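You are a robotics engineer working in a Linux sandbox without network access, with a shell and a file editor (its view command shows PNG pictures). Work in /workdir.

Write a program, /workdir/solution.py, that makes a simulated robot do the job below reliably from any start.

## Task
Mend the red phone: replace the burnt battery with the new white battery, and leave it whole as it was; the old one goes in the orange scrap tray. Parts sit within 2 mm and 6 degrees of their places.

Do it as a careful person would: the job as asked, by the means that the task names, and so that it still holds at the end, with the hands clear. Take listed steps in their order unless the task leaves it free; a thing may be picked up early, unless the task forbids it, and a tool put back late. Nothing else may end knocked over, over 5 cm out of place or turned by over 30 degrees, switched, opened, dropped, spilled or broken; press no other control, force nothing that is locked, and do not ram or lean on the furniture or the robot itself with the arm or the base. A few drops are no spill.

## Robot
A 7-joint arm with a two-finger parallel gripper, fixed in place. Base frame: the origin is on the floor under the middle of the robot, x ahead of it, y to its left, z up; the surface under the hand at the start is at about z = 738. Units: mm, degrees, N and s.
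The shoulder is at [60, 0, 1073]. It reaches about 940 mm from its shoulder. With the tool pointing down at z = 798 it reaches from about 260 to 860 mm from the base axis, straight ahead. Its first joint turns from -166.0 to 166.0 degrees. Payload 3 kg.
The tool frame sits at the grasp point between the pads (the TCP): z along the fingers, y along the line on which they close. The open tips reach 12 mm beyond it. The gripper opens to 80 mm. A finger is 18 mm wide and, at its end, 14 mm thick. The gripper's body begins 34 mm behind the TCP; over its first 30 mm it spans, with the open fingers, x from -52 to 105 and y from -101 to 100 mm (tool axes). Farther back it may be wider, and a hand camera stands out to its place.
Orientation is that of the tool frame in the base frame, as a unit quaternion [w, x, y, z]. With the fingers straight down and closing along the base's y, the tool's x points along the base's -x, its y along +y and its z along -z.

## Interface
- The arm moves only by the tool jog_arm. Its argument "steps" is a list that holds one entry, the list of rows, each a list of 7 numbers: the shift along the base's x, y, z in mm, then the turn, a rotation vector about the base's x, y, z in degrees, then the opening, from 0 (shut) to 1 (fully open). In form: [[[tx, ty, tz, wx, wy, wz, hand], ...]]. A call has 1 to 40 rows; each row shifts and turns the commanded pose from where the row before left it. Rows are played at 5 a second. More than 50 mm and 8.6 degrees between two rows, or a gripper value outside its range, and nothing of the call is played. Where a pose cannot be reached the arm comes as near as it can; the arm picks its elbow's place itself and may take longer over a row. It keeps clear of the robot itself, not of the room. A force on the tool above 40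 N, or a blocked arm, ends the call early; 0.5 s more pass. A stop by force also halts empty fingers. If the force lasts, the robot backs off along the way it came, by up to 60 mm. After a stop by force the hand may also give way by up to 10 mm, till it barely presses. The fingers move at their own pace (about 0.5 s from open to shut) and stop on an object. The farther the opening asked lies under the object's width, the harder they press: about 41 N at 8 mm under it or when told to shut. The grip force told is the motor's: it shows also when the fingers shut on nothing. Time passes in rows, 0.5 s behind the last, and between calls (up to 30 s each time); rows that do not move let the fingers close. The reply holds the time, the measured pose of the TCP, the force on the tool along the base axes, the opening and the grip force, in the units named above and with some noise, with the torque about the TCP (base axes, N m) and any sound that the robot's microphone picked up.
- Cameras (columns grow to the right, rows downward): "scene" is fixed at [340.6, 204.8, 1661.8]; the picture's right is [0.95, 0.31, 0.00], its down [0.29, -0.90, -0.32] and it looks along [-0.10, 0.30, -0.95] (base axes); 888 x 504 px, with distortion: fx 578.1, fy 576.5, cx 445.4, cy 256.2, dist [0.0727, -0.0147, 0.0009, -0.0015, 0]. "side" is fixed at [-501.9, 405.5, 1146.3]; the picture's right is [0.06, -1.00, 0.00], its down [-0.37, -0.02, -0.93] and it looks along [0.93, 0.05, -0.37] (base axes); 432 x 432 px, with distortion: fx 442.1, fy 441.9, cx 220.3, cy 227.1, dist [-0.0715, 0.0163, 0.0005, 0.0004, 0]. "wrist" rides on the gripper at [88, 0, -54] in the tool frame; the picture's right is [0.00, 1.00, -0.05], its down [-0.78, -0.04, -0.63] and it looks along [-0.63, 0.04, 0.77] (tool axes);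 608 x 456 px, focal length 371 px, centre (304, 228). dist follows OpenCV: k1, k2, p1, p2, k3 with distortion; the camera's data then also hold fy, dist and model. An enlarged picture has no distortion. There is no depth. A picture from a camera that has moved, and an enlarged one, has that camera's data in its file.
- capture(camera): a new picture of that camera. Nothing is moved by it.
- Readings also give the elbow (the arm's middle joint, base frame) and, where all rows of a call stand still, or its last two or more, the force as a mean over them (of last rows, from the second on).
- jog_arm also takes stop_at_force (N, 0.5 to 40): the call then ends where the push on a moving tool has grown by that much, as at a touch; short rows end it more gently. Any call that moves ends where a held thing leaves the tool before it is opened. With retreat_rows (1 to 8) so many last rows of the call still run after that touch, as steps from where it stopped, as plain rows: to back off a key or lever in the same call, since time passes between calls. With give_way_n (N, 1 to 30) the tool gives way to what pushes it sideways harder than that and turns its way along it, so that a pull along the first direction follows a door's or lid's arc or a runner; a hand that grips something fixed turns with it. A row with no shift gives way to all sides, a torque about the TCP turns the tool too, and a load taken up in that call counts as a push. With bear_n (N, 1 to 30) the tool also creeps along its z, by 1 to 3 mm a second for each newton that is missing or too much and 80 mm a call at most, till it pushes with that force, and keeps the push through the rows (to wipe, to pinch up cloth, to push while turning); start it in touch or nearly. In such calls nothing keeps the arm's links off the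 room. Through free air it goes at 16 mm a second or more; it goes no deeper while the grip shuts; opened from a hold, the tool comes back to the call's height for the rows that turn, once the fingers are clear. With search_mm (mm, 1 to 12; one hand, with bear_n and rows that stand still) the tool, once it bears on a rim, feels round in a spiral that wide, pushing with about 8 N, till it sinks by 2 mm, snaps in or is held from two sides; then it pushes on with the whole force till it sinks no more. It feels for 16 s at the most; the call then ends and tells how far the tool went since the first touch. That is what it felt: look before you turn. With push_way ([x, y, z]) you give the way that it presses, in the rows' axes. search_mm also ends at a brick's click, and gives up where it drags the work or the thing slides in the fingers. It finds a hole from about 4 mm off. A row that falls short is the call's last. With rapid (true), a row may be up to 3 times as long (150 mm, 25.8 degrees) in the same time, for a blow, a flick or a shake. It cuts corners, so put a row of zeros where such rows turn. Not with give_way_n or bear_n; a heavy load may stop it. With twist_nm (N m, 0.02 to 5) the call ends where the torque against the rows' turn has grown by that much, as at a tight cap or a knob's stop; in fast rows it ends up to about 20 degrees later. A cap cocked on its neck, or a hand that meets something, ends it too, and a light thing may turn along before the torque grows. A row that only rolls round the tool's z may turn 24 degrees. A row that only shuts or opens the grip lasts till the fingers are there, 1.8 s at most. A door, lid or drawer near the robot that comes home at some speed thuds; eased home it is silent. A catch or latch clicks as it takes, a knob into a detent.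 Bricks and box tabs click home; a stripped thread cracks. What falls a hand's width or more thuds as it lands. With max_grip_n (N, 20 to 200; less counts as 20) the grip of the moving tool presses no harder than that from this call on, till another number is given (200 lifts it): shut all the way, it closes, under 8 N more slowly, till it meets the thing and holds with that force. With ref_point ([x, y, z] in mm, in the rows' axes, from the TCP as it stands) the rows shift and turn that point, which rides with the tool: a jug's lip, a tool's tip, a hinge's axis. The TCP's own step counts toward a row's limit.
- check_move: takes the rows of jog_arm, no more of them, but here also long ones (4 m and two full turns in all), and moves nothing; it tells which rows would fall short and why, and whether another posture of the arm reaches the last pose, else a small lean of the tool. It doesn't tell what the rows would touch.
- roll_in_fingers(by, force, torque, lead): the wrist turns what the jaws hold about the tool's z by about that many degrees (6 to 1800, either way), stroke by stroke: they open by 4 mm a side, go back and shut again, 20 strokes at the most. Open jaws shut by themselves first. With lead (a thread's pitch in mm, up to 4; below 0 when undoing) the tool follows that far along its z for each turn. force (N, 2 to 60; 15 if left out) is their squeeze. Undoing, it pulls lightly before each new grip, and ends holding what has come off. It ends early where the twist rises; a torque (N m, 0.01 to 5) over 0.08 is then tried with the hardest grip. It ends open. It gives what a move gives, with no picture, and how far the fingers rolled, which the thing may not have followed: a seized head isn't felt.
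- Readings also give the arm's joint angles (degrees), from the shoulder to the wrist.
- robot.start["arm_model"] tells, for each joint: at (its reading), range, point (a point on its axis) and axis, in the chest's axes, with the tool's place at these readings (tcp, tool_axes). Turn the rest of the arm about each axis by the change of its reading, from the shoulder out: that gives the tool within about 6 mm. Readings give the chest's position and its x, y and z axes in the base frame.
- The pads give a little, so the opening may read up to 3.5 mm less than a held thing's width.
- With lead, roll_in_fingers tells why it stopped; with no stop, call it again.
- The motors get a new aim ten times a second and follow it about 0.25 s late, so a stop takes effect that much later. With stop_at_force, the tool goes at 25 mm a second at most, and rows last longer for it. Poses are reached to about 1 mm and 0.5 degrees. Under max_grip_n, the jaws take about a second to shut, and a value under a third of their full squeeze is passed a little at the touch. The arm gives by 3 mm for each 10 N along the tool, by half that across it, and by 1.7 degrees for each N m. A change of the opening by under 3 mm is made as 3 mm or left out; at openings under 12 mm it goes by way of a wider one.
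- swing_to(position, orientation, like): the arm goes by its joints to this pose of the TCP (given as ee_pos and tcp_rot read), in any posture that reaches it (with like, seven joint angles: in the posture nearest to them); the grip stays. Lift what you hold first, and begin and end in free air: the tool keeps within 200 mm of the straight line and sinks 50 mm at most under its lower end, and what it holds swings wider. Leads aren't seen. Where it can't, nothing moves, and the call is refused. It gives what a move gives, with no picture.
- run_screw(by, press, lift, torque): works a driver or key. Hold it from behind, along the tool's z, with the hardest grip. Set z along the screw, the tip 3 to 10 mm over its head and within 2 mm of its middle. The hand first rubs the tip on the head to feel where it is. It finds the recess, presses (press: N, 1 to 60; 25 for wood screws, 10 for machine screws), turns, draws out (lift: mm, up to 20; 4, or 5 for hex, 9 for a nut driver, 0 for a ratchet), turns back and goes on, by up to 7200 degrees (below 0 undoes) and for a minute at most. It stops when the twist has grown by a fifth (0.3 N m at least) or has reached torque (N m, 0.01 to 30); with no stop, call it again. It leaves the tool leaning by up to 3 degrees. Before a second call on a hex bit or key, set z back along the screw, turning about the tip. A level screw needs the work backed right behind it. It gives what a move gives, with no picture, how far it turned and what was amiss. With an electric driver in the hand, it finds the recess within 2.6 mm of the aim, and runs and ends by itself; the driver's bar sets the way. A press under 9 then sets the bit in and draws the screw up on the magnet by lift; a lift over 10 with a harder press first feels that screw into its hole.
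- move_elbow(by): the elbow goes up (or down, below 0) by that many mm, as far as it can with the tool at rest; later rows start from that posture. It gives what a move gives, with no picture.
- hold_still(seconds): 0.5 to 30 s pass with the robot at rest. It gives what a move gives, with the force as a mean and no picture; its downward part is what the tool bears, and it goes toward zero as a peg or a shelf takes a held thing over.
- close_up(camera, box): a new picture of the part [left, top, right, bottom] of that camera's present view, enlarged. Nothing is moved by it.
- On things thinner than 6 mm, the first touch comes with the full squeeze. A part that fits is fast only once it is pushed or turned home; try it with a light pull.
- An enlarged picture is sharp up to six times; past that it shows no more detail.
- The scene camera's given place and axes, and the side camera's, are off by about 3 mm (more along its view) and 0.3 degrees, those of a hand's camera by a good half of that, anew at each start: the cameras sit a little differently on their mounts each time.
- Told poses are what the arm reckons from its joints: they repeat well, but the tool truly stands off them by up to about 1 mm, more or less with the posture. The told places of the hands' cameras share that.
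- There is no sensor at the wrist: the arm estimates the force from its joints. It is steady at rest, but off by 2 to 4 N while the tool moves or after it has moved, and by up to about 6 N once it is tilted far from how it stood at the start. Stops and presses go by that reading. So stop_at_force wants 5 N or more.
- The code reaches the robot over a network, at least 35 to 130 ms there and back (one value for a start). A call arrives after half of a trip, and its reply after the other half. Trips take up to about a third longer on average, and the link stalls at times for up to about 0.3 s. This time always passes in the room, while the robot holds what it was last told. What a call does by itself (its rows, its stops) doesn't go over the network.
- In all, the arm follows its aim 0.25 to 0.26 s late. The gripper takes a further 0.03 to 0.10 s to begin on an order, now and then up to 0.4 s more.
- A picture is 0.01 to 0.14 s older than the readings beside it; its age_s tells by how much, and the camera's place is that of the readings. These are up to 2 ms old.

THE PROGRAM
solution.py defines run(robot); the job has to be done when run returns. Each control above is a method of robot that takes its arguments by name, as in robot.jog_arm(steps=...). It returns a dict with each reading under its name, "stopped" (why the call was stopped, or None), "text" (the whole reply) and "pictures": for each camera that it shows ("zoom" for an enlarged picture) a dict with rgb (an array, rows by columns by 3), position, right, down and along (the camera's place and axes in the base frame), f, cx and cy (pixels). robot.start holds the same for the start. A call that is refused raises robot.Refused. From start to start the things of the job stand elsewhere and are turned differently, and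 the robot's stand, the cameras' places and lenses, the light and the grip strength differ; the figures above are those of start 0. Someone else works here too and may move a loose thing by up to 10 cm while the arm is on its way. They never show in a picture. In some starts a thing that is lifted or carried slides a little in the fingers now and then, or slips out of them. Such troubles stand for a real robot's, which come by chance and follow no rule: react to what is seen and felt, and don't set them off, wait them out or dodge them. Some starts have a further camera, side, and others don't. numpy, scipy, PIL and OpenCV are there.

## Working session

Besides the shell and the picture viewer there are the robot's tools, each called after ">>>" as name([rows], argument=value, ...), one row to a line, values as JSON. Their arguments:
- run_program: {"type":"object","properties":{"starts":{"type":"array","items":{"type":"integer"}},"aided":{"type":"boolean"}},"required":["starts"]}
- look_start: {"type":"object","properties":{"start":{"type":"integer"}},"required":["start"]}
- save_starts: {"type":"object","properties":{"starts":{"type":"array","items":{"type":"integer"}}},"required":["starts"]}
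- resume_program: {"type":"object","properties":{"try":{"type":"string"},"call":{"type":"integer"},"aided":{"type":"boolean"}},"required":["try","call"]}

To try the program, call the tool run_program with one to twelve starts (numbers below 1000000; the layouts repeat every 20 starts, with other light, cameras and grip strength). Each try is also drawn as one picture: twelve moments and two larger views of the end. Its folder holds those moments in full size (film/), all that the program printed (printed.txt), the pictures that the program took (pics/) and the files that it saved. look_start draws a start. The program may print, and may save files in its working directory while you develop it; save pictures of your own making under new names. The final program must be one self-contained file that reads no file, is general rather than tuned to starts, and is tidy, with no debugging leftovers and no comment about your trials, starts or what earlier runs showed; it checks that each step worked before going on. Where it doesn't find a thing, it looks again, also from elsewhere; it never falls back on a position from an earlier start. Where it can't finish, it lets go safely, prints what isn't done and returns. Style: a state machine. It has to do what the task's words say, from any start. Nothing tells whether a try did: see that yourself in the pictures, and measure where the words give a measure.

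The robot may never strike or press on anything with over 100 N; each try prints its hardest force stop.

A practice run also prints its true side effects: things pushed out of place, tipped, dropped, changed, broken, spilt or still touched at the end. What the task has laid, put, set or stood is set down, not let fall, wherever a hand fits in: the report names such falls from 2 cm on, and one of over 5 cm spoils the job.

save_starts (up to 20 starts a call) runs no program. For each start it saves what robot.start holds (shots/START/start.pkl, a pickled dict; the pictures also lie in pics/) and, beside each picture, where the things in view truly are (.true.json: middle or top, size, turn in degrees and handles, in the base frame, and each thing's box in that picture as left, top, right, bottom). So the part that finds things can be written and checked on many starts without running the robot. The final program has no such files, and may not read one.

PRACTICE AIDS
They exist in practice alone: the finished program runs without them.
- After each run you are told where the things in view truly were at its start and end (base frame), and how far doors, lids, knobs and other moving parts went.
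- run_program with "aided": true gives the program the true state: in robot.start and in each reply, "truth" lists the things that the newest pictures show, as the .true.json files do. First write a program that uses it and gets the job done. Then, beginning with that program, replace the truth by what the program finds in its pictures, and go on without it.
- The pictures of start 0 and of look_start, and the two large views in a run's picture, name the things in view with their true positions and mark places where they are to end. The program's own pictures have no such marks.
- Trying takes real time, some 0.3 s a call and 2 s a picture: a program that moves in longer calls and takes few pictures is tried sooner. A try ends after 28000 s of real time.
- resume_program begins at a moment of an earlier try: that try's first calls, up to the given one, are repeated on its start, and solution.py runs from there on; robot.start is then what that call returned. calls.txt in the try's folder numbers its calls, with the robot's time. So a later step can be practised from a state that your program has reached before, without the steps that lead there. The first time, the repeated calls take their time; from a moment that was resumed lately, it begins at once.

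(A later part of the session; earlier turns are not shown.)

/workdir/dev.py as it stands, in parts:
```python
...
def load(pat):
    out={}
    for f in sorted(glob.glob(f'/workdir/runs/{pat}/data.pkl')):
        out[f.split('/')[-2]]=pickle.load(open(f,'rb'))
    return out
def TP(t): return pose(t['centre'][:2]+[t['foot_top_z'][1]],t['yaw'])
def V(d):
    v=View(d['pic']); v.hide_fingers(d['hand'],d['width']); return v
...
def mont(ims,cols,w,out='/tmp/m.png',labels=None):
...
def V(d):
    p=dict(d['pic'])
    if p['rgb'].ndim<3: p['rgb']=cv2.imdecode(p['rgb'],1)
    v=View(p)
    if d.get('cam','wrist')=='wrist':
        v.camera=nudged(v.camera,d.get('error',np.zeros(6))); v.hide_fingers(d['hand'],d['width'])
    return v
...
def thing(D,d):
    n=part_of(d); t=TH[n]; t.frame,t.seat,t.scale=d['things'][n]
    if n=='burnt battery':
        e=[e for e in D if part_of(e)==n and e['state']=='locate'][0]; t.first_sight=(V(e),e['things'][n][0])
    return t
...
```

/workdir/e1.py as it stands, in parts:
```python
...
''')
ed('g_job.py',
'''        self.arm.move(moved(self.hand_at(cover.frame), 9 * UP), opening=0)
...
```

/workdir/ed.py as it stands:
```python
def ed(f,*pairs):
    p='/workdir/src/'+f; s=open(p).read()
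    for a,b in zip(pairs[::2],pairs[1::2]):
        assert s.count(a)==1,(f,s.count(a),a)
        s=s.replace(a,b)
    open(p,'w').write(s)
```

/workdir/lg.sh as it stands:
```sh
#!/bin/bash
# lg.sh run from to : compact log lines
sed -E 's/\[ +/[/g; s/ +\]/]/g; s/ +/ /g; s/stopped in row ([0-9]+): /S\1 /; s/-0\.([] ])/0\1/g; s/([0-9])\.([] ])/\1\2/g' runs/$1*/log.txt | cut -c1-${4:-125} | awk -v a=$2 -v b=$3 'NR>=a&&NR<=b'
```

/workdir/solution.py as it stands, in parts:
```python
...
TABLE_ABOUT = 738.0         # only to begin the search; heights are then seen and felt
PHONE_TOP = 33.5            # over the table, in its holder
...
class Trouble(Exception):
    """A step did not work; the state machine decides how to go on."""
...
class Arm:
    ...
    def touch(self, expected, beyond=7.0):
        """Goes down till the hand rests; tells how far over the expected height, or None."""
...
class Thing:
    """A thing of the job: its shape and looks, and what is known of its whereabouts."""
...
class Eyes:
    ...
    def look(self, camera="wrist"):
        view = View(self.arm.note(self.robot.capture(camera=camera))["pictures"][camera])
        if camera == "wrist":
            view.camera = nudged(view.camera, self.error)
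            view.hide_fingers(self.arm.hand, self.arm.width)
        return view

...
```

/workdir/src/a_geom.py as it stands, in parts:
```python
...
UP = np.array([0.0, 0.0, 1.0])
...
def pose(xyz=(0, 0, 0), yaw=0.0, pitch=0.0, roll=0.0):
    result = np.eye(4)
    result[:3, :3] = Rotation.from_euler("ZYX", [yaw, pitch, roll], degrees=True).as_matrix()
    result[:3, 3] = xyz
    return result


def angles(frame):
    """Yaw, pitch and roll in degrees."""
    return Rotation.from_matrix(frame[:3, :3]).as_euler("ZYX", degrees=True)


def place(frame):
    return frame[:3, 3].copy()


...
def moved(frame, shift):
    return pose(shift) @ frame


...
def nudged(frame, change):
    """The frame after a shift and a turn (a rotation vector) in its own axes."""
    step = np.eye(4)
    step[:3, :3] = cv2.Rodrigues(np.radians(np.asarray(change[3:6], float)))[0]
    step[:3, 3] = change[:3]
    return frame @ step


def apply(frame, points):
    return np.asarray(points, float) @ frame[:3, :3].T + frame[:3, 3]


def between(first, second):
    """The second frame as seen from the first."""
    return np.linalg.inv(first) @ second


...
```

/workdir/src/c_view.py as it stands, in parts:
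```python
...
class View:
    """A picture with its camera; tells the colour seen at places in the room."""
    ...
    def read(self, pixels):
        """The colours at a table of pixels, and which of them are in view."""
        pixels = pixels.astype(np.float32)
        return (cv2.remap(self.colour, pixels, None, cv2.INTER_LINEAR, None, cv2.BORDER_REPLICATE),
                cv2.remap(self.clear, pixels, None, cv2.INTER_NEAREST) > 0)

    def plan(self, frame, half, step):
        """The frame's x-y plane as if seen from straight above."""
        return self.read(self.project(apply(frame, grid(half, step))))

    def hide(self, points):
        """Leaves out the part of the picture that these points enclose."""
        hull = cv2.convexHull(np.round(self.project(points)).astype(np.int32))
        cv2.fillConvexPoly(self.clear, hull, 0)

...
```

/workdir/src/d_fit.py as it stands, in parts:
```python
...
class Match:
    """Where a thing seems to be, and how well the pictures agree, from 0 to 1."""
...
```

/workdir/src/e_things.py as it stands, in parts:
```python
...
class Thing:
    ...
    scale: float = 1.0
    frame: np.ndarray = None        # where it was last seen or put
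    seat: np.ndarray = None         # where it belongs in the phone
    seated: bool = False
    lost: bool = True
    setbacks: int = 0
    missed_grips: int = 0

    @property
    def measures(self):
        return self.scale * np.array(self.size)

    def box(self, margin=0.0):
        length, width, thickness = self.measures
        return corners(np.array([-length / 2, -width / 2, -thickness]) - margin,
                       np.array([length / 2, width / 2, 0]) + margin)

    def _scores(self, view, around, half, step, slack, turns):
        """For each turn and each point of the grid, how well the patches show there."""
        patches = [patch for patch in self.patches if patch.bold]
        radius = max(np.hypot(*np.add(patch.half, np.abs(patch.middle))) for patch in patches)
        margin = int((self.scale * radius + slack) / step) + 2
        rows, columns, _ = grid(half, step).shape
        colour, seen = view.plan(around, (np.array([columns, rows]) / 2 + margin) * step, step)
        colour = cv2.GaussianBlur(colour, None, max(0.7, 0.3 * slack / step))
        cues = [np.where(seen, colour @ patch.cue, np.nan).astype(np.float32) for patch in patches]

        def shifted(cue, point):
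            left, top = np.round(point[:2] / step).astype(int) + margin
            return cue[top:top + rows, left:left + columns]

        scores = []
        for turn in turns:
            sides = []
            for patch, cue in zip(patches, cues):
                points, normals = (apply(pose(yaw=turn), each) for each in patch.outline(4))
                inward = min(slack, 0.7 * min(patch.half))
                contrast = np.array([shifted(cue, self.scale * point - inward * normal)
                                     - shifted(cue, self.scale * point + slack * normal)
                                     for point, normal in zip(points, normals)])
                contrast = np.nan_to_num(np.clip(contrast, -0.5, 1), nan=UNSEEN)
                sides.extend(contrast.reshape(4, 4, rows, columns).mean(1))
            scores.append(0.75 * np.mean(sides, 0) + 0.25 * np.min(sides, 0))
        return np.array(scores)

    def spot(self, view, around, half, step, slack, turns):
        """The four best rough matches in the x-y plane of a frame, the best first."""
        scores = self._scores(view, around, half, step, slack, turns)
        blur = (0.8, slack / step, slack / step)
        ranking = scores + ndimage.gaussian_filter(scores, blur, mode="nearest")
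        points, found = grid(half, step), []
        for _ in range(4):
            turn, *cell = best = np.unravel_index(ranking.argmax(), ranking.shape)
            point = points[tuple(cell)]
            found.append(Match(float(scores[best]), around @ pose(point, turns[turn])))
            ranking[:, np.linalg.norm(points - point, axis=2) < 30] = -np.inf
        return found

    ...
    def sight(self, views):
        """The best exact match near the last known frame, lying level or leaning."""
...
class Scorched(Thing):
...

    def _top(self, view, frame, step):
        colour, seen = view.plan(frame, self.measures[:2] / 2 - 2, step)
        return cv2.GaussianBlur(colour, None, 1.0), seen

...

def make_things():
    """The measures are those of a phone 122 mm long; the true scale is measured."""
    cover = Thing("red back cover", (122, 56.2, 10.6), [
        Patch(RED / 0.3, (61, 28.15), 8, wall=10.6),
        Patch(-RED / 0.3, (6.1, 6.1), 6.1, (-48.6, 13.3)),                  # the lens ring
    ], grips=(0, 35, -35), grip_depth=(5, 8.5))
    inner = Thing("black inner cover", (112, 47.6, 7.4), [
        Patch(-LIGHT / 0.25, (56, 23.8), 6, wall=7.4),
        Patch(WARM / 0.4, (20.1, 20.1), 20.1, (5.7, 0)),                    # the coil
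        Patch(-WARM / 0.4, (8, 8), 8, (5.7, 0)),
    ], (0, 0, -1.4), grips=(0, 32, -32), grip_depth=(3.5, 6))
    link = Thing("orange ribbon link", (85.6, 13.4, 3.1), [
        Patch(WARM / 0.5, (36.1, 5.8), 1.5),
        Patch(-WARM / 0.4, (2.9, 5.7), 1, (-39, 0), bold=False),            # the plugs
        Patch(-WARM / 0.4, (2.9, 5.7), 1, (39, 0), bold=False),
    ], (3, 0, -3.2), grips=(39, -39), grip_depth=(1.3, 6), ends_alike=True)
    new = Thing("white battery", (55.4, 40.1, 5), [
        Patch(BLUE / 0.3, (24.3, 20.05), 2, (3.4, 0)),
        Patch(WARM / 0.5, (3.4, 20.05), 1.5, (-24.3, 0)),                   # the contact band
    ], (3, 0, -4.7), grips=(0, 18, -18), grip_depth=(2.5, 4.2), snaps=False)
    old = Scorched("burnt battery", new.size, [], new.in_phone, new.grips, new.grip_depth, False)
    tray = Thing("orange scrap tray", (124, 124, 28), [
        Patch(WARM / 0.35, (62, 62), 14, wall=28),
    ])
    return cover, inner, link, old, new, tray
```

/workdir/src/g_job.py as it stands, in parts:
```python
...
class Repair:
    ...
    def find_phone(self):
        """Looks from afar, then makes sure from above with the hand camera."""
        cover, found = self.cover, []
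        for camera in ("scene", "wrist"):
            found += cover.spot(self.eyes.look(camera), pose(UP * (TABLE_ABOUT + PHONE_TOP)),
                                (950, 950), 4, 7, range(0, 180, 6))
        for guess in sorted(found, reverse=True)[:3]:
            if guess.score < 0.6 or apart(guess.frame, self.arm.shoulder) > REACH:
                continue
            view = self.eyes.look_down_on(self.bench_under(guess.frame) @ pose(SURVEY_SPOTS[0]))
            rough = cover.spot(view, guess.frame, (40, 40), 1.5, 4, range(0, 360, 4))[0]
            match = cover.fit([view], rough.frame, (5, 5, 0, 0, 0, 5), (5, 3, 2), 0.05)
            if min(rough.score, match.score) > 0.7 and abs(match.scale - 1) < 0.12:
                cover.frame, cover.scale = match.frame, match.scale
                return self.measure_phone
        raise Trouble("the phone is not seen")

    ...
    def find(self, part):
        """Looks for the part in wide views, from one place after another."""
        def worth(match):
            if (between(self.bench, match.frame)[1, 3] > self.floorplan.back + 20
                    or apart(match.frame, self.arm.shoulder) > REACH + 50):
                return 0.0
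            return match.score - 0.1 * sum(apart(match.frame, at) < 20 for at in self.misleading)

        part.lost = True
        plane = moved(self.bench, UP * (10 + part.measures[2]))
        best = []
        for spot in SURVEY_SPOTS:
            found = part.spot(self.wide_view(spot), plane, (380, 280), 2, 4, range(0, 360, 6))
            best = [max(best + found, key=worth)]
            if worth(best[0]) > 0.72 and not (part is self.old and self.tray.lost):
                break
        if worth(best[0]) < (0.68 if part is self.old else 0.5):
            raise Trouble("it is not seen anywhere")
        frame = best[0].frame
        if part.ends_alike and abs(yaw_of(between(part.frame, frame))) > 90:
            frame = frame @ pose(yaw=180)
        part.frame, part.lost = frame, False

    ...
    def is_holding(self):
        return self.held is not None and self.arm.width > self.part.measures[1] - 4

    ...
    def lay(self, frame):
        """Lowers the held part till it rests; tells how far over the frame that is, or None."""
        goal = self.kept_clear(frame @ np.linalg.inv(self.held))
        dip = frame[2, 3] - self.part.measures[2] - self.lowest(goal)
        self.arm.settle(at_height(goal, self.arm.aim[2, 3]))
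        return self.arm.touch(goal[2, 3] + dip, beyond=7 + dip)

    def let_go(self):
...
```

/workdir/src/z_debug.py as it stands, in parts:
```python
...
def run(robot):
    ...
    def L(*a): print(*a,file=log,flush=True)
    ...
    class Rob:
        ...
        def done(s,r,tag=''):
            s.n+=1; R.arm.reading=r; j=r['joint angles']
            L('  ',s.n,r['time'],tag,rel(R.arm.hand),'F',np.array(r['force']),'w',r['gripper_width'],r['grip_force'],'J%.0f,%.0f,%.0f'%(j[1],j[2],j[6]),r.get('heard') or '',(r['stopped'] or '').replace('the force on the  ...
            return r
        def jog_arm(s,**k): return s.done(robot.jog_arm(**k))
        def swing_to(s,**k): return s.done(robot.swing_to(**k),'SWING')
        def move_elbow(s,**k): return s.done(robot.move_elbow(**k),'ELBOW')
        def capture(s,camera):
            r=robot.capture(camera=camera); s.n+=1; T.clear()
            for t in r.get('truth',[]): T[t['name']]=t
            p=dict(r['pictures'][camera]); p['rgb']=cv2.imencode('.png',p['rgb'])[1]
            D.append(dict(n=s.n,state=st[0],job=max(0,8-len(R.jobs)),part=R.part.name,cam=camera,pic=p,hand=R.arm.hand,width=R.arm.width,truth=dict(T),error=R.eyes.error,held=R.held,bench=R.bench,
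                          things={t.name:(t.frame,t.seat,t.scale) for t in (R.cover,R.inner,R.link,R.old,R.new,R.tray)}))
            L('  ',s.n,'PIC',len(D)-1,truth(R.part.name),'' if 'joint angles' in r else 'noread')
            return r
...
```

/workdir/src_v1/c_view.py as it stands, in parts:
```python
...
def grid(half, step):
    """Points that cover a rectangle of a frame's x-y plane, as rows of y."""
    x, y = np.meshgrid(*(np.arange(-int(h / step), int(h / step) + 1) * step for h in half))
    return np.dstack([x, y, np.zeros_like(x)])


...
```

View /tmp/m.png

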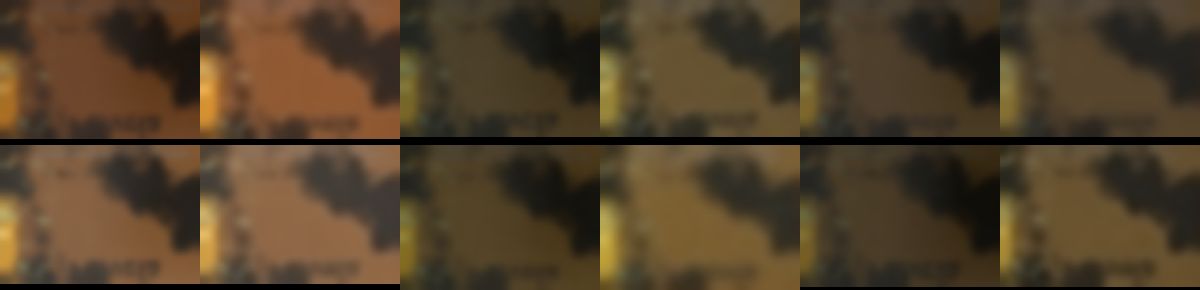

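```bash
cd /workdir && cat > /tmp/e.py <<'E'
from ed import ed
s=open('src/e_things.py').read()
a=s.index('    def _top(self'); b=s.index('def make_things')
ed('e_things.py',s[a:b],'''    @property
    def inside(self):
        return self.measures[:2] / 2 - 3

    def _scores(self, view, around, half, step, slack, turns):
        first_view, first_frame = self.first_sight
        pattern, _ = first_view.slopes(first_frame, self.inside, step)
        full_strength = np.square(pattern).sum()
        points, scores = grid(half, step), []
        for turn in turns:
            turned = apply(pose(yaw=-turn), points)[..., :2]
            extent = np.abs(turned).max((0, 1)) + self.inside + step
            slopes, _ = view.slopes(around @ pose(yaw=turn), extent, step)
            likeness = cv2.matchTemplate(slopes, pattern, cv2.TM_CCOEFF_NORMED)
            strength = cv2.matchTemplate(slopes, pattern, cv2.TM_CCOEFF) / full_strength
            cells = turned / step + np.array(likeness.shape[::-1]) // 2
            scores.append(cv2.remap(np.minimum(likeness, 3 * strength),
                                    cells.astype(np.float32), None, cv2.INTER_LINEAR))
        return np.array(scores)

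    def fit(self, views, frame, play, reaches=()):
        first_view, first_frame = self.first_sight
        pattern, known = first_view.slopes(first_frame, self.inside, 1.2)
        masks = [known & view.slopes(frame, self.inside, 1.2)[1] for view in views]
        if min(mask.mean() for mask in masks) < 0.4:
            return Match(0.0, frame)

        def likeness(values):
            now, total = nudged(frame, values * play), 0.0
            for view, mask in zip(views, masks):
                first, second = pattern[mask], view.slopes(now, self.inside, 1.2)[0][mask]
                norms = np.linalg.norm(first) * np.linalg.norm(second)
                total += float((first * second).sum() / (norms + 1e-6))
            return total / len(views)

        best = minimize(lambda values: values @ values - 400 * likeness(values), np.zeros(6),
                        method="Powell", options={"xtol": 0.02, "ftol": 1e-4}).x
        return Match(likeness(best), nudged(frame, best * play))


''')
ed('c_view.py','''    def hide(self, points):''','''    def slopes(self, frame, half, step):
        """Like plan, but how the red changes along x and y, which shadows hardly affect."""
        colour, seen = self.plan(frame, half, step)
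        return np.dstack(np.gradient(cv2.GaussianBlur(colour[..., 0], None, 1.0))), seen

    def hide(self, points):''')
E
python3 -c "exec(open('/tmp/e.py').read())"
cat > /tmp/a.py <<'E'
from dev import *
R=load('02[23]*')
for k,D in R.items():
    S=[d for d in D if d['state']=='search' and d['job']==4]
    if not S: continue
    d=[d for d in D if d['state']=='lift' and d['job']==3][0]; t=thing(D,d); s=S[0]
    t0=time.time(); r=t.spot(V(s),moved(s['bench'],UP*15),(380,280),2,4,range(0,360,6)); t1=time.time()
    m=t.fit([V(d)],d['hand']@d['held'],(2,.5,2,1,1.5,.7)); t2=time.time()
    e=between(d['hand']@d['held'],m.frame); tr=between(s['things']['orange scrap tray'][0],r[0].frame)
    print(k[-2:],[round(x.score,2) for x in r],place(tr)[:2],'%.1fs'%(t1-t0),'| %.2f'%m.score,place(e),angles(e),'%.1fs'%(t2-t1))
E
python3 -c "exec(open('/tmp/a.py').read())"
```

```text
42 [0.84, 0.68, 0.63, 0.66] [-3.9  1.6] 3.0s | 0.98 [ 0.   0.1 -0. ] [-0.   0.1  0.1] 0.0s
43 [0.86, 0.71, 0.65, 0.67] [-3.3 -1.3] 2.6s | 0.97 [ 0.   0.1 -0. ] [-0.1  0.1  0. ] 0.0s
44 [0.86, 0.71, 0.63, 0.64] [-1.1  3.1] 2.6s | 0.95 [ 0.3  0.5 -0. ] [ 0.2 -0.3 -0.1] 0.0s
45 [0.83, 0.71, 0.69, 0.67] [-4.5  1.5] 2.7s | 0.98 [-0.2  0.2  0.5] [ 0.   0.2 -0.1] 0.1s
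46 [0.86, 0.64, 0.68, 0.65] [-1.1  0.4] 2.7s | 0.98 [ 0.2 -0.1 -0. ] [ 0.1 -0.2 -0. ] 0.1s
47 [0.91, 0.64, 0.64, 0.68] [0.5 2.4] 2.8s | 0.98 [0.  0.2 0. ] [ 0.   0.  -0.1] 0.1s
48 [0.83, 0.63, 0.63, 0.62] [-3.8 -0.3] 2.7s | 0.97 [-0.1 -0.1 -0. ] [-0.2 -0.1 -0.1] 0.1s
50 [0.87, 0.72, 0.67, 0.67] [-4.9  2.3] 2.6s | 0.98 [-0.2  0.2 -0. ] [-0.1 -0.  -0.1] 0.1s
51 [0.81, 0.62, 0.64, 0.64] [-2.4  3.3] 2.6s | 0.98 [-0.3  0.4  0. ] [-0.   0.1  0.1] 0.1s
52 [0.86, 0.66, 0.65, 0.65] [-2.2  0.3] 2.5s | 0.98 [ 0.7 -0.5 -0.1] [ 0.  -0.1 -0. ] 0.0s
53 [0.84, 0.72, 0.68, 0.68] [-0.1  3.6] 2.7s | 0.98 [0.6 0.4 0.1] [ 0.1 -0.4  0. ] 0.0s
54 [0.85, 0.68, 0.71, 0.67] [-4.  -3.5] 2.6s | 0.97 [ 0.6 -0.3  0.1] [ 0.  -0.4 -0.1] 0.0s
55 [0.8, 0.68, 0.68, 0.68] [-3.3 -2.3] 2.5s | 0.95 [-0.5 -0.   0.1] [-0.  -0.1 -0. ] 0.0s
58 [0.82, 0.7, 0.69, 0.68] [-6.6 -1.9] 2.7s | 0.98 [-1.3  0.1 -0.4] [0.  0.4 0.1] 0.1s
59 [0.89, 0.69, 0.67, 0.68] [-2.1  4.6] 2.6s | 0.98 [-0.1  0.1  0.5] [ 0.1  0.1 -0.1] 0.1s
62 [0.87, 0.71, 0.66, 0.63] [-0.6 -0.1] 2.6s | 0.98 [-0.   0.1 -0.1] [0. 0. 0.] 0.1s
69 [0.85, 0.69, 0.66, 0.67] [-3.6 -3. ] 2.5s | 0.98 [ 0.7 -0.3 -0. ] [ 0.  -0.2 -0. ] 0.1s
```

```bash
cd /workdir && cat > /tmp/a.py <<'E'
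from dev import *
R=load('023*')
def mk(c,sig):
    def slopes(self,frame,half,step):
        colour,seen=self.plan(frame,half,step)
        g=np.dstack(np.gradient(cv2.GaussianBlur(colour[...,0],None,sig)))
        return g/(np.linalg.norm(g,axis=2,keepdims=True)+c*step),seen
    return slopes
for c,sig in ((0.03,1.0),(0.08,1.0),(0.05,0.7)):
    View.slopes=mk(c,sig); A=[]
    for k,D in R.items():
        S=[d for d in D if d['state']=='search' and d['job']==4]
        if not S: continue
        d=[d for d in D if d['state']=='lift' and d['job']==3][0]; t=thing(D,d); s=S[0]
        r=t.spot(V(s),moved(s['bench'],UP*15),(380,280),2,4,range(0,360,6))
        f=[t.fit([V(s)],x.frame,(3,3,0,0,0,4)).score for x in r]
        A.append([r[0].score,max(x.score for x in r[1:]),f[0],max(f[1:])])
    print(c,sig); print(np.round(100*np.array(A).T).astype(int))
E
python3 -c "exec(open('/tmp/a.py').read())"
```

```text
0.03 1.0
[[85 79 84 84 83 81 81 86 85 82]
 [71 62 66 67 65 65 66 67 69 68]
 [96 95 96 96 95 93 95 96 96 94]
 [63 52 63 54 60 48  0 52 58 57]]
0.08 1.0
[[87 80 85 85 85 82 82 88 87 84]
 [72 63 66 68 67 66 69 68 71 69]
 [97 96 97 97 96 95 96 97 97 96]
 [63 51 63 49 51 50 31 47 59 58]]
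0.05 0.7
[[83 76 84 81 83 80 79 84 86 81]
 [67 52 61 60 59 57 60 59 62 62]
 [95 93 95 95 93 93 93 94 95 92]
 [56 47 58 46 51 41 47 47 54 49]]
```

```bash
cd /workdir && cat > /tmp/e.py <<'E'
from ed import ed
ed('e_things.py','''    def fit(self, views, frame, play, reaches=()):
''','''    def spot(self, view, around, half, step, slack, turns):
        found = super().spot(view, around, half, step, slack, turns)
        return sorted((self.fit([view], rough.frame, (3, 3, 0, 0, 0, 4)) for rough in found),
                      reverse=True)

    def fit(self, views, frame, play, reaches=()):
''','Match(likeness(best), nudged','Match(max(likeness(best), 0) ** 2, nudged')
ed('g_job.py','(0.68 if part is self.old else 0.5)','0.5')
E
python3 -c "exec(open('/tmp/e.py').read())"; cat src/*.py > solution.py
cat > /tmp/a.py <<'E'
from dev import *
R=load('023_start5[0189]')
for k,D in R.items():
    for d in [d for d in D if d['state']=='locate' and d['job']>=4][:5]:
        t=thing(D,d); t0=time.time(); m=t.sight([V(d)])
        e=between(TP(d['truth'][t.name]),m.frame) if m.frame is not None and t.name in d['truth'] else pose()
        print(k[-2:],t.name,'%.2f'%m.score,place(e),angles(e),'%.1fs'%(time.time()-t0))
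E
python3 -c "exec(open('/tmp/a.py').read())"
```

```text
50 white battery 1.00 [ 0.7  0.2 -0.1] [-0.5  0.   0.3] 0.1s
50 orange ribbon link 0.98 [-0.4  0.1  1.2] [-0.2  0.6 -1. ] 0.1s
50 black inner cover 0.95 [0.3 0.  0. ] [-0.  -0.  -0.2] 0.1s
50 red back cover 1.00 [-0.  -0.4  0.1] [-0.   0.1 -0.1] 0.1s
51 white battery 1.00 [0.7 0.5 1.2] [ 0.1  0.1 -0.1] 0.1s
51 orange ribbon link 0.97 [-0.4  0.8  0.2] [ 0.5 -0.1  0.6] 0.1s
51 black inner cover 0.00 [0. 0. 0.] [0. 0. 0.] 5.7s
51 black inner cover 0.98 [ 0.5 -0.   0.4] [ 0.  -0.   0.1] 0.2s
51 red back cover 0.99 [ 0.1 -0.   0.2] [0.4 0.1 0.2] 0.1s
58 white battery 1.00 [ 0.  -0.1  0.7] [0.3 0.1 0.1] 0.1s
58 orange ribbon link 0.97 [-0.2 -0.2  0.2] [ 0.1  0.1 -0.2] 0.1s
58 black inner cover 0.91 [0.  0.  1.1] [ 0.2 -0.  -0.1] 0.2s
58 black inner cover 0.92 [ 0.6 -0.1  1.4] [ 0.1 -0.2 -0.1] 0.2s
58 red back cover 0.99 [-0.1 -0.3  0.1] [ 0.4 -0.  -0.1] 0.1s
59 white battery 0.99 [ 0.3  0.3 -0.3] [-0.1 -0.2 -0.3] 0.1s
59 orange ribbon link 0.91 [ 0.1 -1.  -0.5] [-0.2 -0.4  0.5] 0.1s
59 orange ribbon link 0.95 [0.1 0.1 1.8] [-0.2  0.6 -1.6] 0.1s
59 orange ribbon link 0.90 [-0.2 -0.1  1.5] [-0.1  0.5 -0.1] 0.2s
59 orange ribbon link 0.84 [-0.5 -0.2  2.1] [-0.1  0.7  1.4] 0.2s
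```

>>> run_program(starts=[56,57,59,62], aided=true)

```text
start 56: the program ran to its end; ended at 62 s after 48 calls; force stops 0; side effects: none; picture: runs/025_start56/film.png
truly, at the start (base frame, mm): white battery middle [70.0, 533.0, 750.0], turned -11.0 degrees; red back cover middle [238.0, 477.0, 765.0], turned -45.0 degrees; scrap top [281.0, 300.0, 741.0], turned -4.0 degrees; green parts mat middle [108.0, 590.0, 742.0], turned -32.0 degrees; red buzzer motor middle [-161.0, 681.0, 749.0], turned -45.0 degrees
truly, at the end (base frame, mm): white battery middle [70.0, 533.0, 750.0], turned -11.0 degrees; red back cover middle [238.0, 477.0, 765.0], turned -45.0 degrees; scrap top [281.0, 300.0, 741.0], turned -4.0 degrees
red back cover, find_phone: the phone is not seen
red back cover, recover: a pose was out of reach
red back cover, recover: a pose was out of reach
red back cover, recover: a pose was out of reach
red back cover, find_phone: the phone is not seen
red back cover, recover: a pose was out of reach
red back cover, recover: a pose was out of reach
red back cover, recover: a pose was out of reach
red back cover, recover: a pose was out of reach
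red back cover, find_phone: the phone is not seen
red back cover, recover: a pose was out of reach
Not done: park the red back cover, park the black inner cover, park the orange ribbon link, scrap the burnt battery, insert the white battery, insert the orange ribbon link, insert the black inner cover, insert the red back cover

start 57: the program ran to its end; ended at 78 s after 45 calls; force stops 0; side effects: none; picture: runs/025_start57/film.png
truly, at the start (base frame, mm): white battery middle [43.0, 597.0, 750.0], turned 164.0 degrees; red back cover middle [264.0, 503.0, 765.0], turned -46.0 degrees; scrap top [376.0, 357.0, 741.0], turned -56.0 degrees; orange scrap tray middle [376.0, 357.0, 751.0], turned -56.0 degrees
truly, at the end (base frame, mm): white battery middle [43.0, 597.0, 750.0], turned 164.0 degrees; red back cover middle [264.0, 503.0, 765.0], turned -46.0 degrees; scrap top [376.0, 357.0, 741.0], turned -56.0 degrees; orange scrap tray middle [376.0, 357.0, 751.0], turned -56.0 degrees
red back cover, find_phone: the phone is not seen
red back cover, find_phone: the phone is not seen
red back cover, find_phone: the phone is not seen
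red back cover, find_phone: the phone is not seen
red back cover, find_phone: the phone is not seen
red back cover, find_phone: the phone is not seen
red back cover, find_phone: the phone is not seen
red back cover, find_phone: the phone is not seen
red back cover, find_phone: the phone is not seen
red back cover, find_phone: the phone is not seen
red back cover, find_phone: the phone is not seen
Not done: park the red back cover, park the black inner cover, park the orange ribbon link, scrap the burnt battery, insert the white battery, insert the orange ribbon link, insert the black inner cover, insert the red back cover

start 59: the program ran to its end; ended at 76 s after 44 calls; force stops 0; side effects: none; picture: runs/025_start59/film.png
truly, at the start (base frame, mm): white battery middle [67.0, 584.0, 758.0], turned -13.0 degrees; red back cover middle [234.0, 539.0, 774.0], turned -38.0 degrees; scrap top [361.0, 416.0, 749.0], turned -41.0 degrees; green parts mat middle [87.0, 647.0, 750.0], turned -19.0 degrees; gold aerial block middle [-48.0, 784.0, 757.0], turned -50.0 degrees; orange scrap tray middle [361.0, 416.0, 759.0], turned -41.0 degrees; camera module middle [-116.0, 760.0, 758.0], turned -50.0 degrees; red buzzer motor middle [-174.0, 732.0, 758.0], turned -50.0 degrees; narrow blue board middle [-8.0, 842.0, 757.0], turned -50.0 degrees
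truly, at the end (base frame, mm): white battery middle [67.0, 584.0, 758.0], turned -13.0 degrees; red back cover middle [234.0, 539.0, 774.0], turned -38.0 degrees; scrap top [361.0, 416.0, 749.0], turned -41.0 degrees
red back cover, find_phone: the phone is not seen
red back cover, find_phone: the phone is not seen
red back cover, find_phone: the phone is not seen
red back cover, find_phone: the phone is not seen
red back cover, recover: a pose was out of reach
red back cover, find_phone: the phone is not seen
red back cover, recover: a pose was out of reach
red back cover, find_phone: the phone is not seen
red back cover, find_phone: the phone is not seen
red back cover, find_phone: the phone is not seen
red back cover, find_phone: the phone is not seen
Not done: park the red back cover, park the black inner cover, park the orange ribbon link, scrap the burnt battery, insert the white battery, insert the orange ribbon link, insert the black inner cover, insert the red back cover

start 62: the program ran to its end; ended at 75 s after 45 calls; force stops 0; side effects: none; picture: runs/025_start62/film.png
truly, at the start (base frame, mm): white battery middle [527.0, 360.0, 758.0], turned 69.0 degrees; red back cover middle [608.0, 164.0, 774.0], turned -90.0 degrees; scrap top [494.0, 36.0, 749.0], turned -87.0 degrees; orange scrap tray middle [494.0, 36.0, 760.0], turned -87.0 degrees
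truly, at the end (base frame, mm): white battery middle [527.0, 360.0, 758.0], turned 69.0 degrees; red back cover middle [608.0, 164.0, 774.0], turned -90.0 degrees; scrap top [494.0, 36.0, 749.0], turned -87.0 degrees
red back cover, find_phone: the phone is not seen
red back cover, find_phone: the phone is not seen
red back cover, find_phone: the phone is not seen
red back cover, find_phone: the phone is not seen
red back cover, find_phone: the phone is not seen
red back cover, find_phone: the phone is not seen
red back cover, find_phone: the phone is not seen
red back cover, find_phone: the phone is not seen
red back cover, find_phone: the phone is not seen
red back cover, find_phone: the phone is not seen
red back cover, find_phone: the phone is not seen
Not done: park the red back cover, park the black inner cover, park the orange ribbon link, scrap the burnt battery, insert the white battery, insert the orange ribbon link, insert the black inner cover, insert the red back cover
```

```bash
cd /workdir && ./lg.sh 025_start56 1 16 330 | cut -c1-330; ./lg.sh 025_start57 1 6
```

```text
find_phone red back cover
 1 PIC 0 T[238 477 770][-45 0 0] tilt 0 noread
 spot cover [0.43, 0.43] [-116 812 771.5][120 0 0] 1.1s
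 2 PIC 1 T[238 477 770][-45 0 0] tilt 0 noread
 spot cover [0.44, 0.43] [248 624 771.5][174 0 0] 1.2s
TROUBLE the phone is not seen
recover red back cover
 3 4.0 [-103.9 358.4 1040.7][0 0 0] F [-0.4 0.1 -0.3] w 80.0 0.0 J-47,56,82 
 4 5.0 ELBOW [-103.9 358.4 1040.6][0 0 0] F [-0.4 0.2 -0.2] w 80.0 0.0 J-47,56,82 SHORT out of reach, approached as far as the arm can: row 1
chest position: [-0.0, 0.1, 1073.1]
chest axes: [[1.0, 0.0, 0.0], [0.0, 1.0, 0.0], [0.0, 0.0, 1.0]]
 5 6.9 [-48.4 370.6 1034][-8.5 0 0] F [-1 1 -0.8] w 80.0 0.1 J-78,63,65 SHORT out of reach, approached as far as the arm can: row 2 (row 2: the arm would meet the robot's body; short by 11.0 mm and 2.0 degrees)
joints allow a turn about the tool's z of: [60.0, 0.0]
chest position: [-0.2, 0.2, 1073.1]
chest axes: [[1.0, -0.0001, 0.0002], [0.0001, 1.0, -0.0001], [-0.0002, 0.000
 6 7.8 ELBOW [-48.2 370.4 1034][-8.4 -0.1 0] F [-0.6 0.5 -1.3] w 80.0 0.0 J-78,63,65 SHORT out of reach, approached as far as the arm can: row 1
find_phone red back cover
 1 PIC 0 T[264 503 771][-46 0 0] tilt 0 noread
 spot cover [0.4, 0.4] [-948 -948 771.5][0 0 0] 1.1s
 2 PIC 1 T[264 503 771][-46 0 0] tilt 0 noread
 spot cover [0.42, 0.41] [336 436 771.5][12 0 0] 1.1s
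TROUBLE the phone is not seen
```

```bash
cd /workdir && cat > /tmp/e.py <<'E'
from ed import ed
ed('g_job.py','''        cover, found = self.cover, []
        for camera in ("scene", "wrist"):
            found += cover.spot(self.eyes.look(camera), pose(UP * (TABLE_ABOUT + PHONE_TOP)),
                                (950, 950), 4, 7, range(0, 180, 6))
''','''        cover, found = self.cover, []
        outline = Thing(cover.name, cover.size, cover.patches[:1])
        for camera in ("scene", "wrist"):
            found += outline.spot(self.eyes.look(camera), pose(UP * (TABLE_ABOUT + PHONE_TOP)),
                                  (950, 950), 4, 7, range(0, 180, 6))
''','''        return self.arm.touch(goal[2, 3] + dip, beyond=7 + dip)
''','''        height = self.arm.touch(goal[2, 3] + dip, beyond=7 + dip)
        if not self.is_holding():
            raise Trouble("it slipped out of the fingers")
        return height
''')
ed('z_debug.py',"        def swing_to(s,**k): return s.done(robot.swing_to(**k),'SWING')","""        def swing_to(s,**k):
            try: return s.done(robot.swing_to(**k),'SWING')
            except robot.Refused as e: L('REFUSED',e,k); raise""",",'' if 'joint angles' in r else 'noread')",",list(r) if s.n==1 else '')")
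E
python3 -c "exec(open('/tmp/e.py').read())"; cat src/*.py > solution.py
```

```text
(no output)
```

>>> run_program(starts=[56,57], aided=true)

```text
start 56: the program ran to its end; ended at 28 s after 31 calls; force stops 0; side effects: none; picture: runs/026_start56/film.png
truly, at the start (base frame, mm): white battery middle [70.0, 533.0, 750.0], turned -11.0 degrees; red back cover middle [238.0, 477.0, 765.0], turned -45.0 degrees; scrap top [281.0, 300.0, 741.0], turned -4.0 degrees; green parts mat middle [108.0, 590.0, 742.0], turned -32.0 degrees; red buzzer motor middle [-161.0, 681.0, 749.0], turned -45.0 degrees
truly, at the end (base frame, mm): white battery middle [70.0, 533.0, 750.0], turned -11.0 degrees; red back cover middle [238.0, 477.0, 765.0], turned -45.0 degrees; scrap top [281.0, 300.0, 741.0], turned -4.0 degrees; green parts mat middle [108.0, 590.0, 742.0], turned -32.0 degrees; red buzzer motor middle [-161.0, 681.0, 749.0], turned -45.0 degrees
red back cover, find_phone: a pose was out of reach
red back cover, recover: a pose was out of reach
red back cover, recover: a pose was out of reach
red back cover, recover: a pose was out of reach
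red back cover, recover: a pose was out of reach
red back cover, recover: a pose was out of reach
red back cover, recover: a pose was out of reach
red back cover, recover: a pose was out of reach
red back cover, recover: a pose was out of reach
red back cover, recover: a pose was out of reach
red back cover, recover: a pose was out of reach
The hand could not be cleared: a pose was out of reach
Not done: park the red back cover, park the black inner cover, park the orange ribbon link, scrap the burnt battery, insert the white battery, insert the orange ribbon link, insert the black inner cover, insert the red back cover

start 57: the program ran to its end; ended at 500 s after 295 calls; force stops 0; side effects: none; picture: runs/026_start57/film.png
truly, at the start (base frame, mm): white battery middle [43.0, 597.0, 750.0], turned 164.0 degrees; red back cover middle [264.0, 503.0, 765.0], turned -46.0 degrees; scrap top [376.0, 357.0, 741.0], turned -56.0 degrees; orange scrap tray middle [376.0, 357.0, 751.0], turned -56.0 degrees
truly, at the end (base frame, mm): white battery middle [266.0, 501.0, 764.0], turned -46.0 degrees; red back cover middle [264.0, 503.0, 765.0], turned -46.0 degrees; burnt battery middle [374.0, 356.0, 743.0], turned -11.0 degrees; scrap top [376.0, 357.0, 741.0], turned -56.0 degrees; green parts mat middle [85.0, 636.0, 742.0], turned -48.0 degrees; orange scrap tray middle [376.0, 357.0, 751.0], turned -56.0 degrees; leaflet middle [483.0, 663.0, 865.0], turned -48.0 degrees
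black inner cover, park: stopped in row 9: the held thing left the tool
black inner cover, grip: a finger landed on something
The battery is replaced and the phone is whole.
```

```bash
cd /workdir && ./lg.sh 026_start56 2 2 300; grep -m2 -A1 REFUSED runs/026_start56/log.txt | cut -c1-520;  s=57; n=$(grep -n -m1 "^TROUBLE" runs/026_start$s/log.txt | cut -d: -f1); ./lg.sh 026_start$s $((n-1)) $((n+48)) 100 | grep -E "PIC|sight|spot|TROUBLE|check|touch|left"
```

```text
 1 PIC 0 T[238 477 770][-45 0 0] tilt 0 ['stopped', 'text', 'taken', 'truth', 'pictures']
REFUSED it found no way there; nothing moved {'position': [196.1750073740745, 452.3297758994371, 1068.8721065292775], 'orientation': [-0.19807355169996108, -0.3186019748466141, 0.9264409819315219, -0.0310927119846072], 'like': [73.65101984214381, 0, 0, 120, 0, 55, 34.8381994485581]}
   3 2.7 ELBOW [-103.8  358.6 1020.7][0. 0. 0.] F [-0.1  0.4 -0.7] w 80.0 0.0 J-46,58,82   SHORT out of reach, approached as far as the arm can: row 1
--
REFUSED it found no way there; nothing moved {'position': [62.95719341002249, 394.280161211773, 1032.7], 'orientation': [0.0, 0.21643961393810288, 0.9762960071199334, 0.0], 'like': [89.57014767175174, 0, 0, 120, 0, 55, 114.57014767175173]}
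   7 8.7 ELBOW [ -59.5  371.7 1045.6][5.6 3.3 0.6] F [ 0.2 -0.8 -1.3] w 80.0 0.0 J-90,60,47   SHORT out of reach, approached as far as the arm can: row 1
TROUBLE S9 the held thing left the tool
 59 PIC 14 T[-171.9 28.2 -22.6][-0.3 0 0] tilt 0 
 spot tray [1.0, 0.68] [180 -18 -5.5][78 0 0] 0.1s
 spot cover [0.95, 0.46] [-170 24 -16.1][0 0 0] 1.2s
 61 PIC 15 T[-171.9 28.2 -22.6][-0.3 0 0] tilt 0 
 63 PIC 16 T[-171.9 28.2 -22.6][-0.3 0 0] tilt 0 
 sight cover 0.91 [-171.6 27.6 -22.1][-0.3 -0.1 -0.5] s 0.995 0.2s
 65 121.7 [-171.9 27.8 -22.4][179.8 0 0] F [0.9 -1.2 1.1] w 0.0 21.7 J50,28,-32 S22 touch; the comma
 69 127.9 [-171.6 27.8 -23.4][179.8 0 0] F [0.8 1.3 1.2] w 55.8 0.0 J50,28,-32 S9 touch; the command
TROUBLE a finger landed on something
 73 PIC 17 T[-171.9 28.2 -22.6][-0.3 0 0] tilt 0 
 spot tray [1.0, 0.67] [180 -18 -5.5][78 0 0] 0.1s
 75 PIC 18 T[-171.9 28.2 -22.6][-0.3 0 0] tilt 0 
 77 PIC 19 T[-171.9 28.2 -22.6][-0.3 0 0] tilt 0 
 sight cover 0.96 [-172.3 27.6 -22.1][-0.3 -0.4 -0.1] s 0.995 0.2s
 79 146.8 [-140.2 27.7 -22.6][-0.1 -0.1 0] F [0.7 -0.7 1.8] w 0.0 22.6 J45,-19,110 S20 touch; the co
```

```bash
cd /workdir && cat > solution.py <<'E'
def run(robot):
    for row in ([100,0,0,0,0,0],[0,100,0,0,0,0],[-40,90,0,0,0,0],[0,0,100,0,0,0],[0,0,-80,0,0,0],[0,0,0,0,0,40],[0,0,0,0,0,-25],[300,94,0,0,0,0],[300,94,36,0,0,38]):
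        r=robot.check_move(steps=[[row+[1]]]); print(row,r['text'][:230].replace('\n',' | '))
    print(list(r))
    for row in ([-10,25,0,0,0,0],[-10,25,0,0,0,0],[0,0,0,0,0,8],[0,0,0,0,0,8],[25,10,0,0,0,0]):
        r=robot.jog_arm(steps=[[row+[1]]*2]); print(r['joint angles'],r['elbow'],'reach' in r['text'])
    raise SystemExit
E
```

```text
(no output)
```

>>> run_program(starts=[56], aided=true)

```text
start 56: the program ran to its end; ended at 7 s after 14 calls; force stops 0; side effects: none; picture: runs/027_start56/film.png
truly, at the start (base frame, mm): white battery middle [70.0, 533.0, 750.0], turned -11.0 degrees; red back cover middle [238.0, 477.0, 765.0], turned -45.0 degrees; scrap top [281.0, 300.0, 741.0], turned -4.0 degrees; green parts mat middle [108.0, 590.0, 742.0], turned -32.0 degrees; red buzzer motor middle [-161.0, 681.0, 749.0], turned -45.0 degrees
truly, at the end (base frame, mm): white battery middle [70.0, 533.0, 750.0], turned -11.0 degrees; red back cover middle [238.0, 477.0, 765.0], turned -45.0 degrees; scrap top [281.0, 300.0, 741.0], turned -4.0 degrees; red buzzer motor middle [-161.0, 681.0, 749.0], turned -45.0 degrees; camera module middle [-104.0, 717.0, 750.0], turned -45.0 degrees; green parts mat middle [108.0, 590.0, 742.0], turned -32.0 degrees; gold aerial block middle [-37.0, 750.0, 749.0], turned -45.0 degrees; blue parts mat middle [-108.0, 771.0, 742.0], turned -45.0 degrees; orange flex link middle [-170.0, 782.0, 749.0], turned -45.0 degrees; square shield can middle [-81.0, 794.0, 748.0], turned -45.0 degrees; narrow blue board middle [0.0, 814.0, 749.0], turned -45.0 degrees
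[100, 0, 0, 0, 0, 0] would fall short: row 1 (row 1: the arm would meet the robot's body; short by 38.0 mm and 0.0 degrees; another posture of the arm reaches the last pose)
[0, 100, 0, 0, 0, 0] every row is in reach
[-40, 90, 0, 0, 0, 0] every row is in reach
[0, 0, 100, 0, 0, 0] every row is in reach
[0, 0, -80, 0, 0, 0] every row is in reach
[0, 0, 0, 0, 0, 40] every row is in reach
[0, 0, 0, 0, 0, -25] every row is in reach
[300, 94, 0, 0, 0, 0] would fall short: row 1 (row 1: the arm would meet the robot's body; short by 258.0 mm and 0.0 degrees; another posture of the arm reaches the last pose)
[300, 94, 36, 0, 0, 38] would fall short: row 1 (row 1: the arm would meet the robot's body; short by 260.0 mm and 31.0 degrees; another posture of the arm reaches the last pose)
['stopped', 'text', 'would fall short', 'truth', 'pictures']
[29.8, -60.9, 70.8, 135.5, 56.5, 81.8, 71.9] [-207.0, -63.1, 1250.0] False
[18.9, -64.0, 76.1, 125.4, 60.9, 85.6, 71.5] [-225.9, -13.9, 1230.1] False
[18.7, -65.2, 75.8, 125.4, 61.8, 86.5, 54.9] [-229.0, -13.1, 1223.9] False
[18.9, -64.4, 75.9, 125.5, 61.4, 86.0, 39.1] [-227.0, -14.1, 1227.9] False
[10.1, -72.3, 74.0, 124.7, 66.6, 92.5, 30.5] [-243.0, 25.9, 1190.9] False
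```

```bash
cd /workdir && cat src/*.py > solution.py; python3 -c "
from dev import *
mont([cv2.imread(f'shots/56/pics/000_{c}.png') for c in ('side','wrist')],2,500)
print(json.load(open('shots/56/pics/000_scene.json'))['position'],json.load(open('shots/56/pics/000_side.json'))['position'])"
```

```text
[-95.3, 434.2, 1686.3] [-555.3, 695.0, 1072.4]
```

View /tmp/m.png

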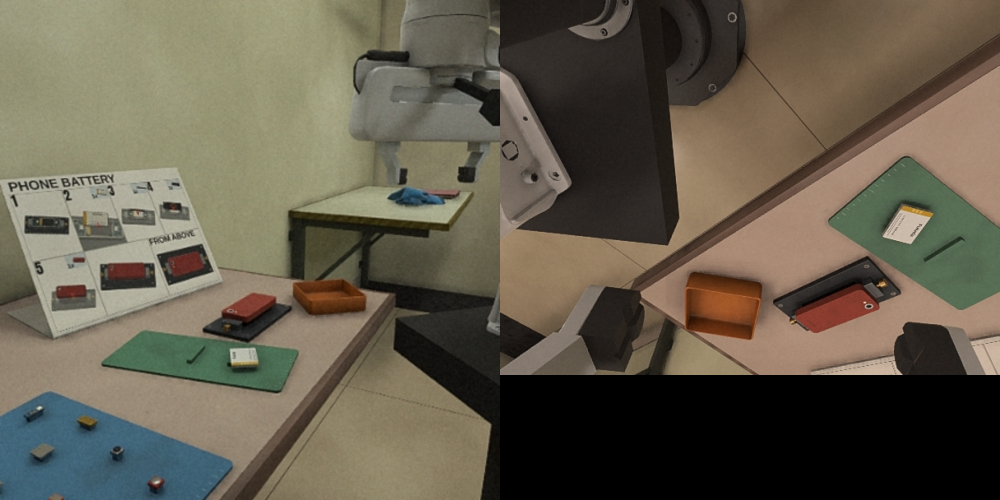

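```bash
cd /workdir && cat > solution.py <<'E'
import numpy as np
def run(robot):
    def J(t,r): print(t,np.round(r['joint angles']).astype(int),np.round(r['elbow']).astype(int),np.round(r['ee_pos']).astype(int),'SHORT' if 'reach' in r['text'] else ''); return r
    def sw(t,p,q,like):
        try: return J('swing '+t,robot.swing_to(position=p,orientation=q,**({'like':like} if like else {})))
        except robot.Refused as e: print('swing',t,e)
    for rows in ([[0,200,0,0,0,0],[300,0,0,0,0,0]],[[0,300,0,0,0,0],[300,0,0,0,0,0]],[[0,0,0,0,0,120],[300,94,0,0,0,0]],[[0,200,0,0,0,120],[300,0,0,0,0,0]],[[0,0,200,0,0,0],[300,94,0,0,0,0]],[[0,150,-120,0,0,0],[300,0,0,0,0,0]]):
        print(rows,robot.check_move(steps=[[r+[1] for r in rows]])['text'][:110])
    r=J('start',robot.start)
    r=J('elbow20',robot.move_elbow(by=20))
    r=J('yaw',robot.jog_arm(steps=[[[0,0,0,0,0,8,1]]*12]))
    r=J('elbow20',robot.move_elbow(by=20))
    r=J('elbow100',robot.move_elbow(by=100))
    r=sw('same',r['ee_pos'],r['tcp_rot'],[115,-25,0,150,0,55,19]) or r
    r=sw('any',[196,452,1068],r['tcp_rot'],None) or r
    raise SystemExit
E
```

```text
(no output)
```

>>> run_program(starts=[56,1], aided=true)

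```text
start 56: the program ran to its end; ended at 7 s after 12 calls; force stops 0; side effects: none; picture: runs/028_start56/film.png
truly, at the start (base frame, mm): white battery middle [70.0, 533.0, 750.0], turned -11.0 degrees; red back cover middle [238.0, 477.0, 765.0], turned -45.0 degrees; scrap top [281.0, 300.0, 741.0], turned -4.0 degrees; green parts mat middle [108.0, 590.0, 742.0], turned -32.0 degrees; red buzzer motor middle [-161.0, 681.0, 749.0], turned -45.0 degrees
truly, at the end (base frame, mm): white battery middle [70.0, 533.0, 750.0], turned -11.0 degrees; red back cover middle [238.0, 477.0, 765.0], turned -45.0 degrees; scrap top [281.0, 300.0, 741.0], turned -4.0 degrees; green parts mat middle [108.0, 590.0, 742.0], turned -32.0 degrees; red buzzer motor middle [-161.0, 681.0, 749.0], turned -45.0 degrees
[[0, 200, 0, 0, 0, 0], [300, 0, 0, 0, 0, 0]] would fall short: row 2 (row 2: the arm would meet the robot's body; short by 286.0 mm and 0.0 degrees; anothe
[[0, 300, 0, 0, 0, 0], [300, 0, 0, 0, 0, 0]] would fall short: row 1, 2 (row 1: the arm would meet the robot's body; short by 98.0 mm and 0.0 degrees; anot
[[0, 0, 0, 0, 0, 120], [300, 94, 0, 0, 0, 0]] would fall short: row 2 (row 2: the arm would meet the robot's body; short by 258.0 mm and 0.0 degrees; anothe
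[[0, 200, 0, 0, 0, 120], [300, 0, 0, 0, 0, 0]] would fall short: row 2 (row 2: the arm would meet the robot's body; short by 297.0 mm and 0.0 degrees; anothe
[[0, 0, 200, 0, 0, 0], [300, 94, 0, 0, 0, 0]] would fall short: row 2 (row 2: the arm would meet the robot's body; short by 289.0 mm and 0.0 degrees; anothe
[[0, 150, -120, 0, 0, 0], [300, 0, 0, 0, 0, 0]] would fall short: row 2 (row 2: the arm would meet the robot's body; short by 161.0 mm and 0.0 degrees; anothe
start [ 52 -46  58 147  41  69  82] [-118 -113 1322] [-104  359 1033] 
elbow20 [ 52 -46  58 147  41  69  82] [-118 -113 1322] [-104  359 1033] 
yaw [ 52 -46  58 147  41  69 -15] [-117 -112 1324] [-104  358 1033] 
elbow20 [ 52 -46  58 147  41  69 -14] [-117 -112 1324] [-104  358 1033] 
elbow100 [ 52 -46  58 147  41  69 -14] [-117 -112 1324] [-104  358 1033] SHORT
swing same it found no way there; nothing moved
swing any it found no way there; nothing moved

start 1: the program ran to its end; ended at 6 s after 12 calls; force stops 0; side effects: none; picture: runs/028_start1/film.png
truly, at the start (base frame, mm): white battery middle [55.0, 666.0, 752.0], turned -36.0 degrees; red back cover middle [245.0, 630.0, 767.0], turned -38.0 degrees; scrap top [389.0, 516.0, 742.0], turned -39.0 degrees
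truly, at the end (base frame, mm): white battery middle [55.0, 666.0, 752.0], turned -36.0 degrees; red back cover middle [245.0, 630.0, 767.0], turned -38.0 degrees; scrap top [389.0, 516.0, 742.0], turned -39.0 degrees
[[0, 200, 0, 0, 0, 0], [300, 0, 0, 0, 0, 0]] would fall short: row 1, 2 (row 1: the arm would meet the robot's body; short by 25.0 mm and 0.0 degrees; anot
[[0, 300, 0, 0, 0, 0], [300, 0, 0, 0, 0, 0]] would fall short: row 1, 2 (row 1: the arm would meet the robot's body; short by 125.0 mm and 0.0 degrees; ano
[[0, 0, 0, 0, 0, 120], [300, 94, 0, 0, 0, 0]] would fall short: row 2 (row 2: the arm would meet the robot's body; short by 236.0 mm and 0.0 degrees; anothe
[[0, 200, 0, 0, 0, 120], [300, 0, 0, 0, 0, 0]] would fall short: row 1, 2 (row 1: the arm would meet the robot's body; short by 18.0 mm and 11.0 degrees; ano
[[0, 0, 200, 0, 0, 0], [300, 94, 0, 0, 0, 0]] would fall short: row 1, 2 (row 1: the arm would meet the robot's body; short by 40.0 mm and 0.0 degrees; anot
[[0, 150, -120, 0, 0, 0], [300, 0, 0, 0, 0, 0]] would fall short: row 2 (row 2: the arm would meet the robot's body; short by 163.0 mm and 0.0 degrees; anothe
start [ 54 -41  55 136  34  74  90] [ -96  -98 1343] [-147  377 1094] 
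elbow20 [ 54 -41  55 136  34  74  90] [ -96  -98 1343] [-147  377 1094] 
yaw [ 53 -42  56 135  35  75  -6] [-101  -98 1340] [-147  377 1094] 
elbow20 [ 53 -42  56 135  35  75  -6] [-100  -98 1340] [-147  377 1094] 
elbow100 [ 53 -42  56 135  35  75  -6] [-100  -98 1340] [-147  377 1094] SHORT
swing same it found no way there; nothing moved
swing any it found no way there; nothing moved
```

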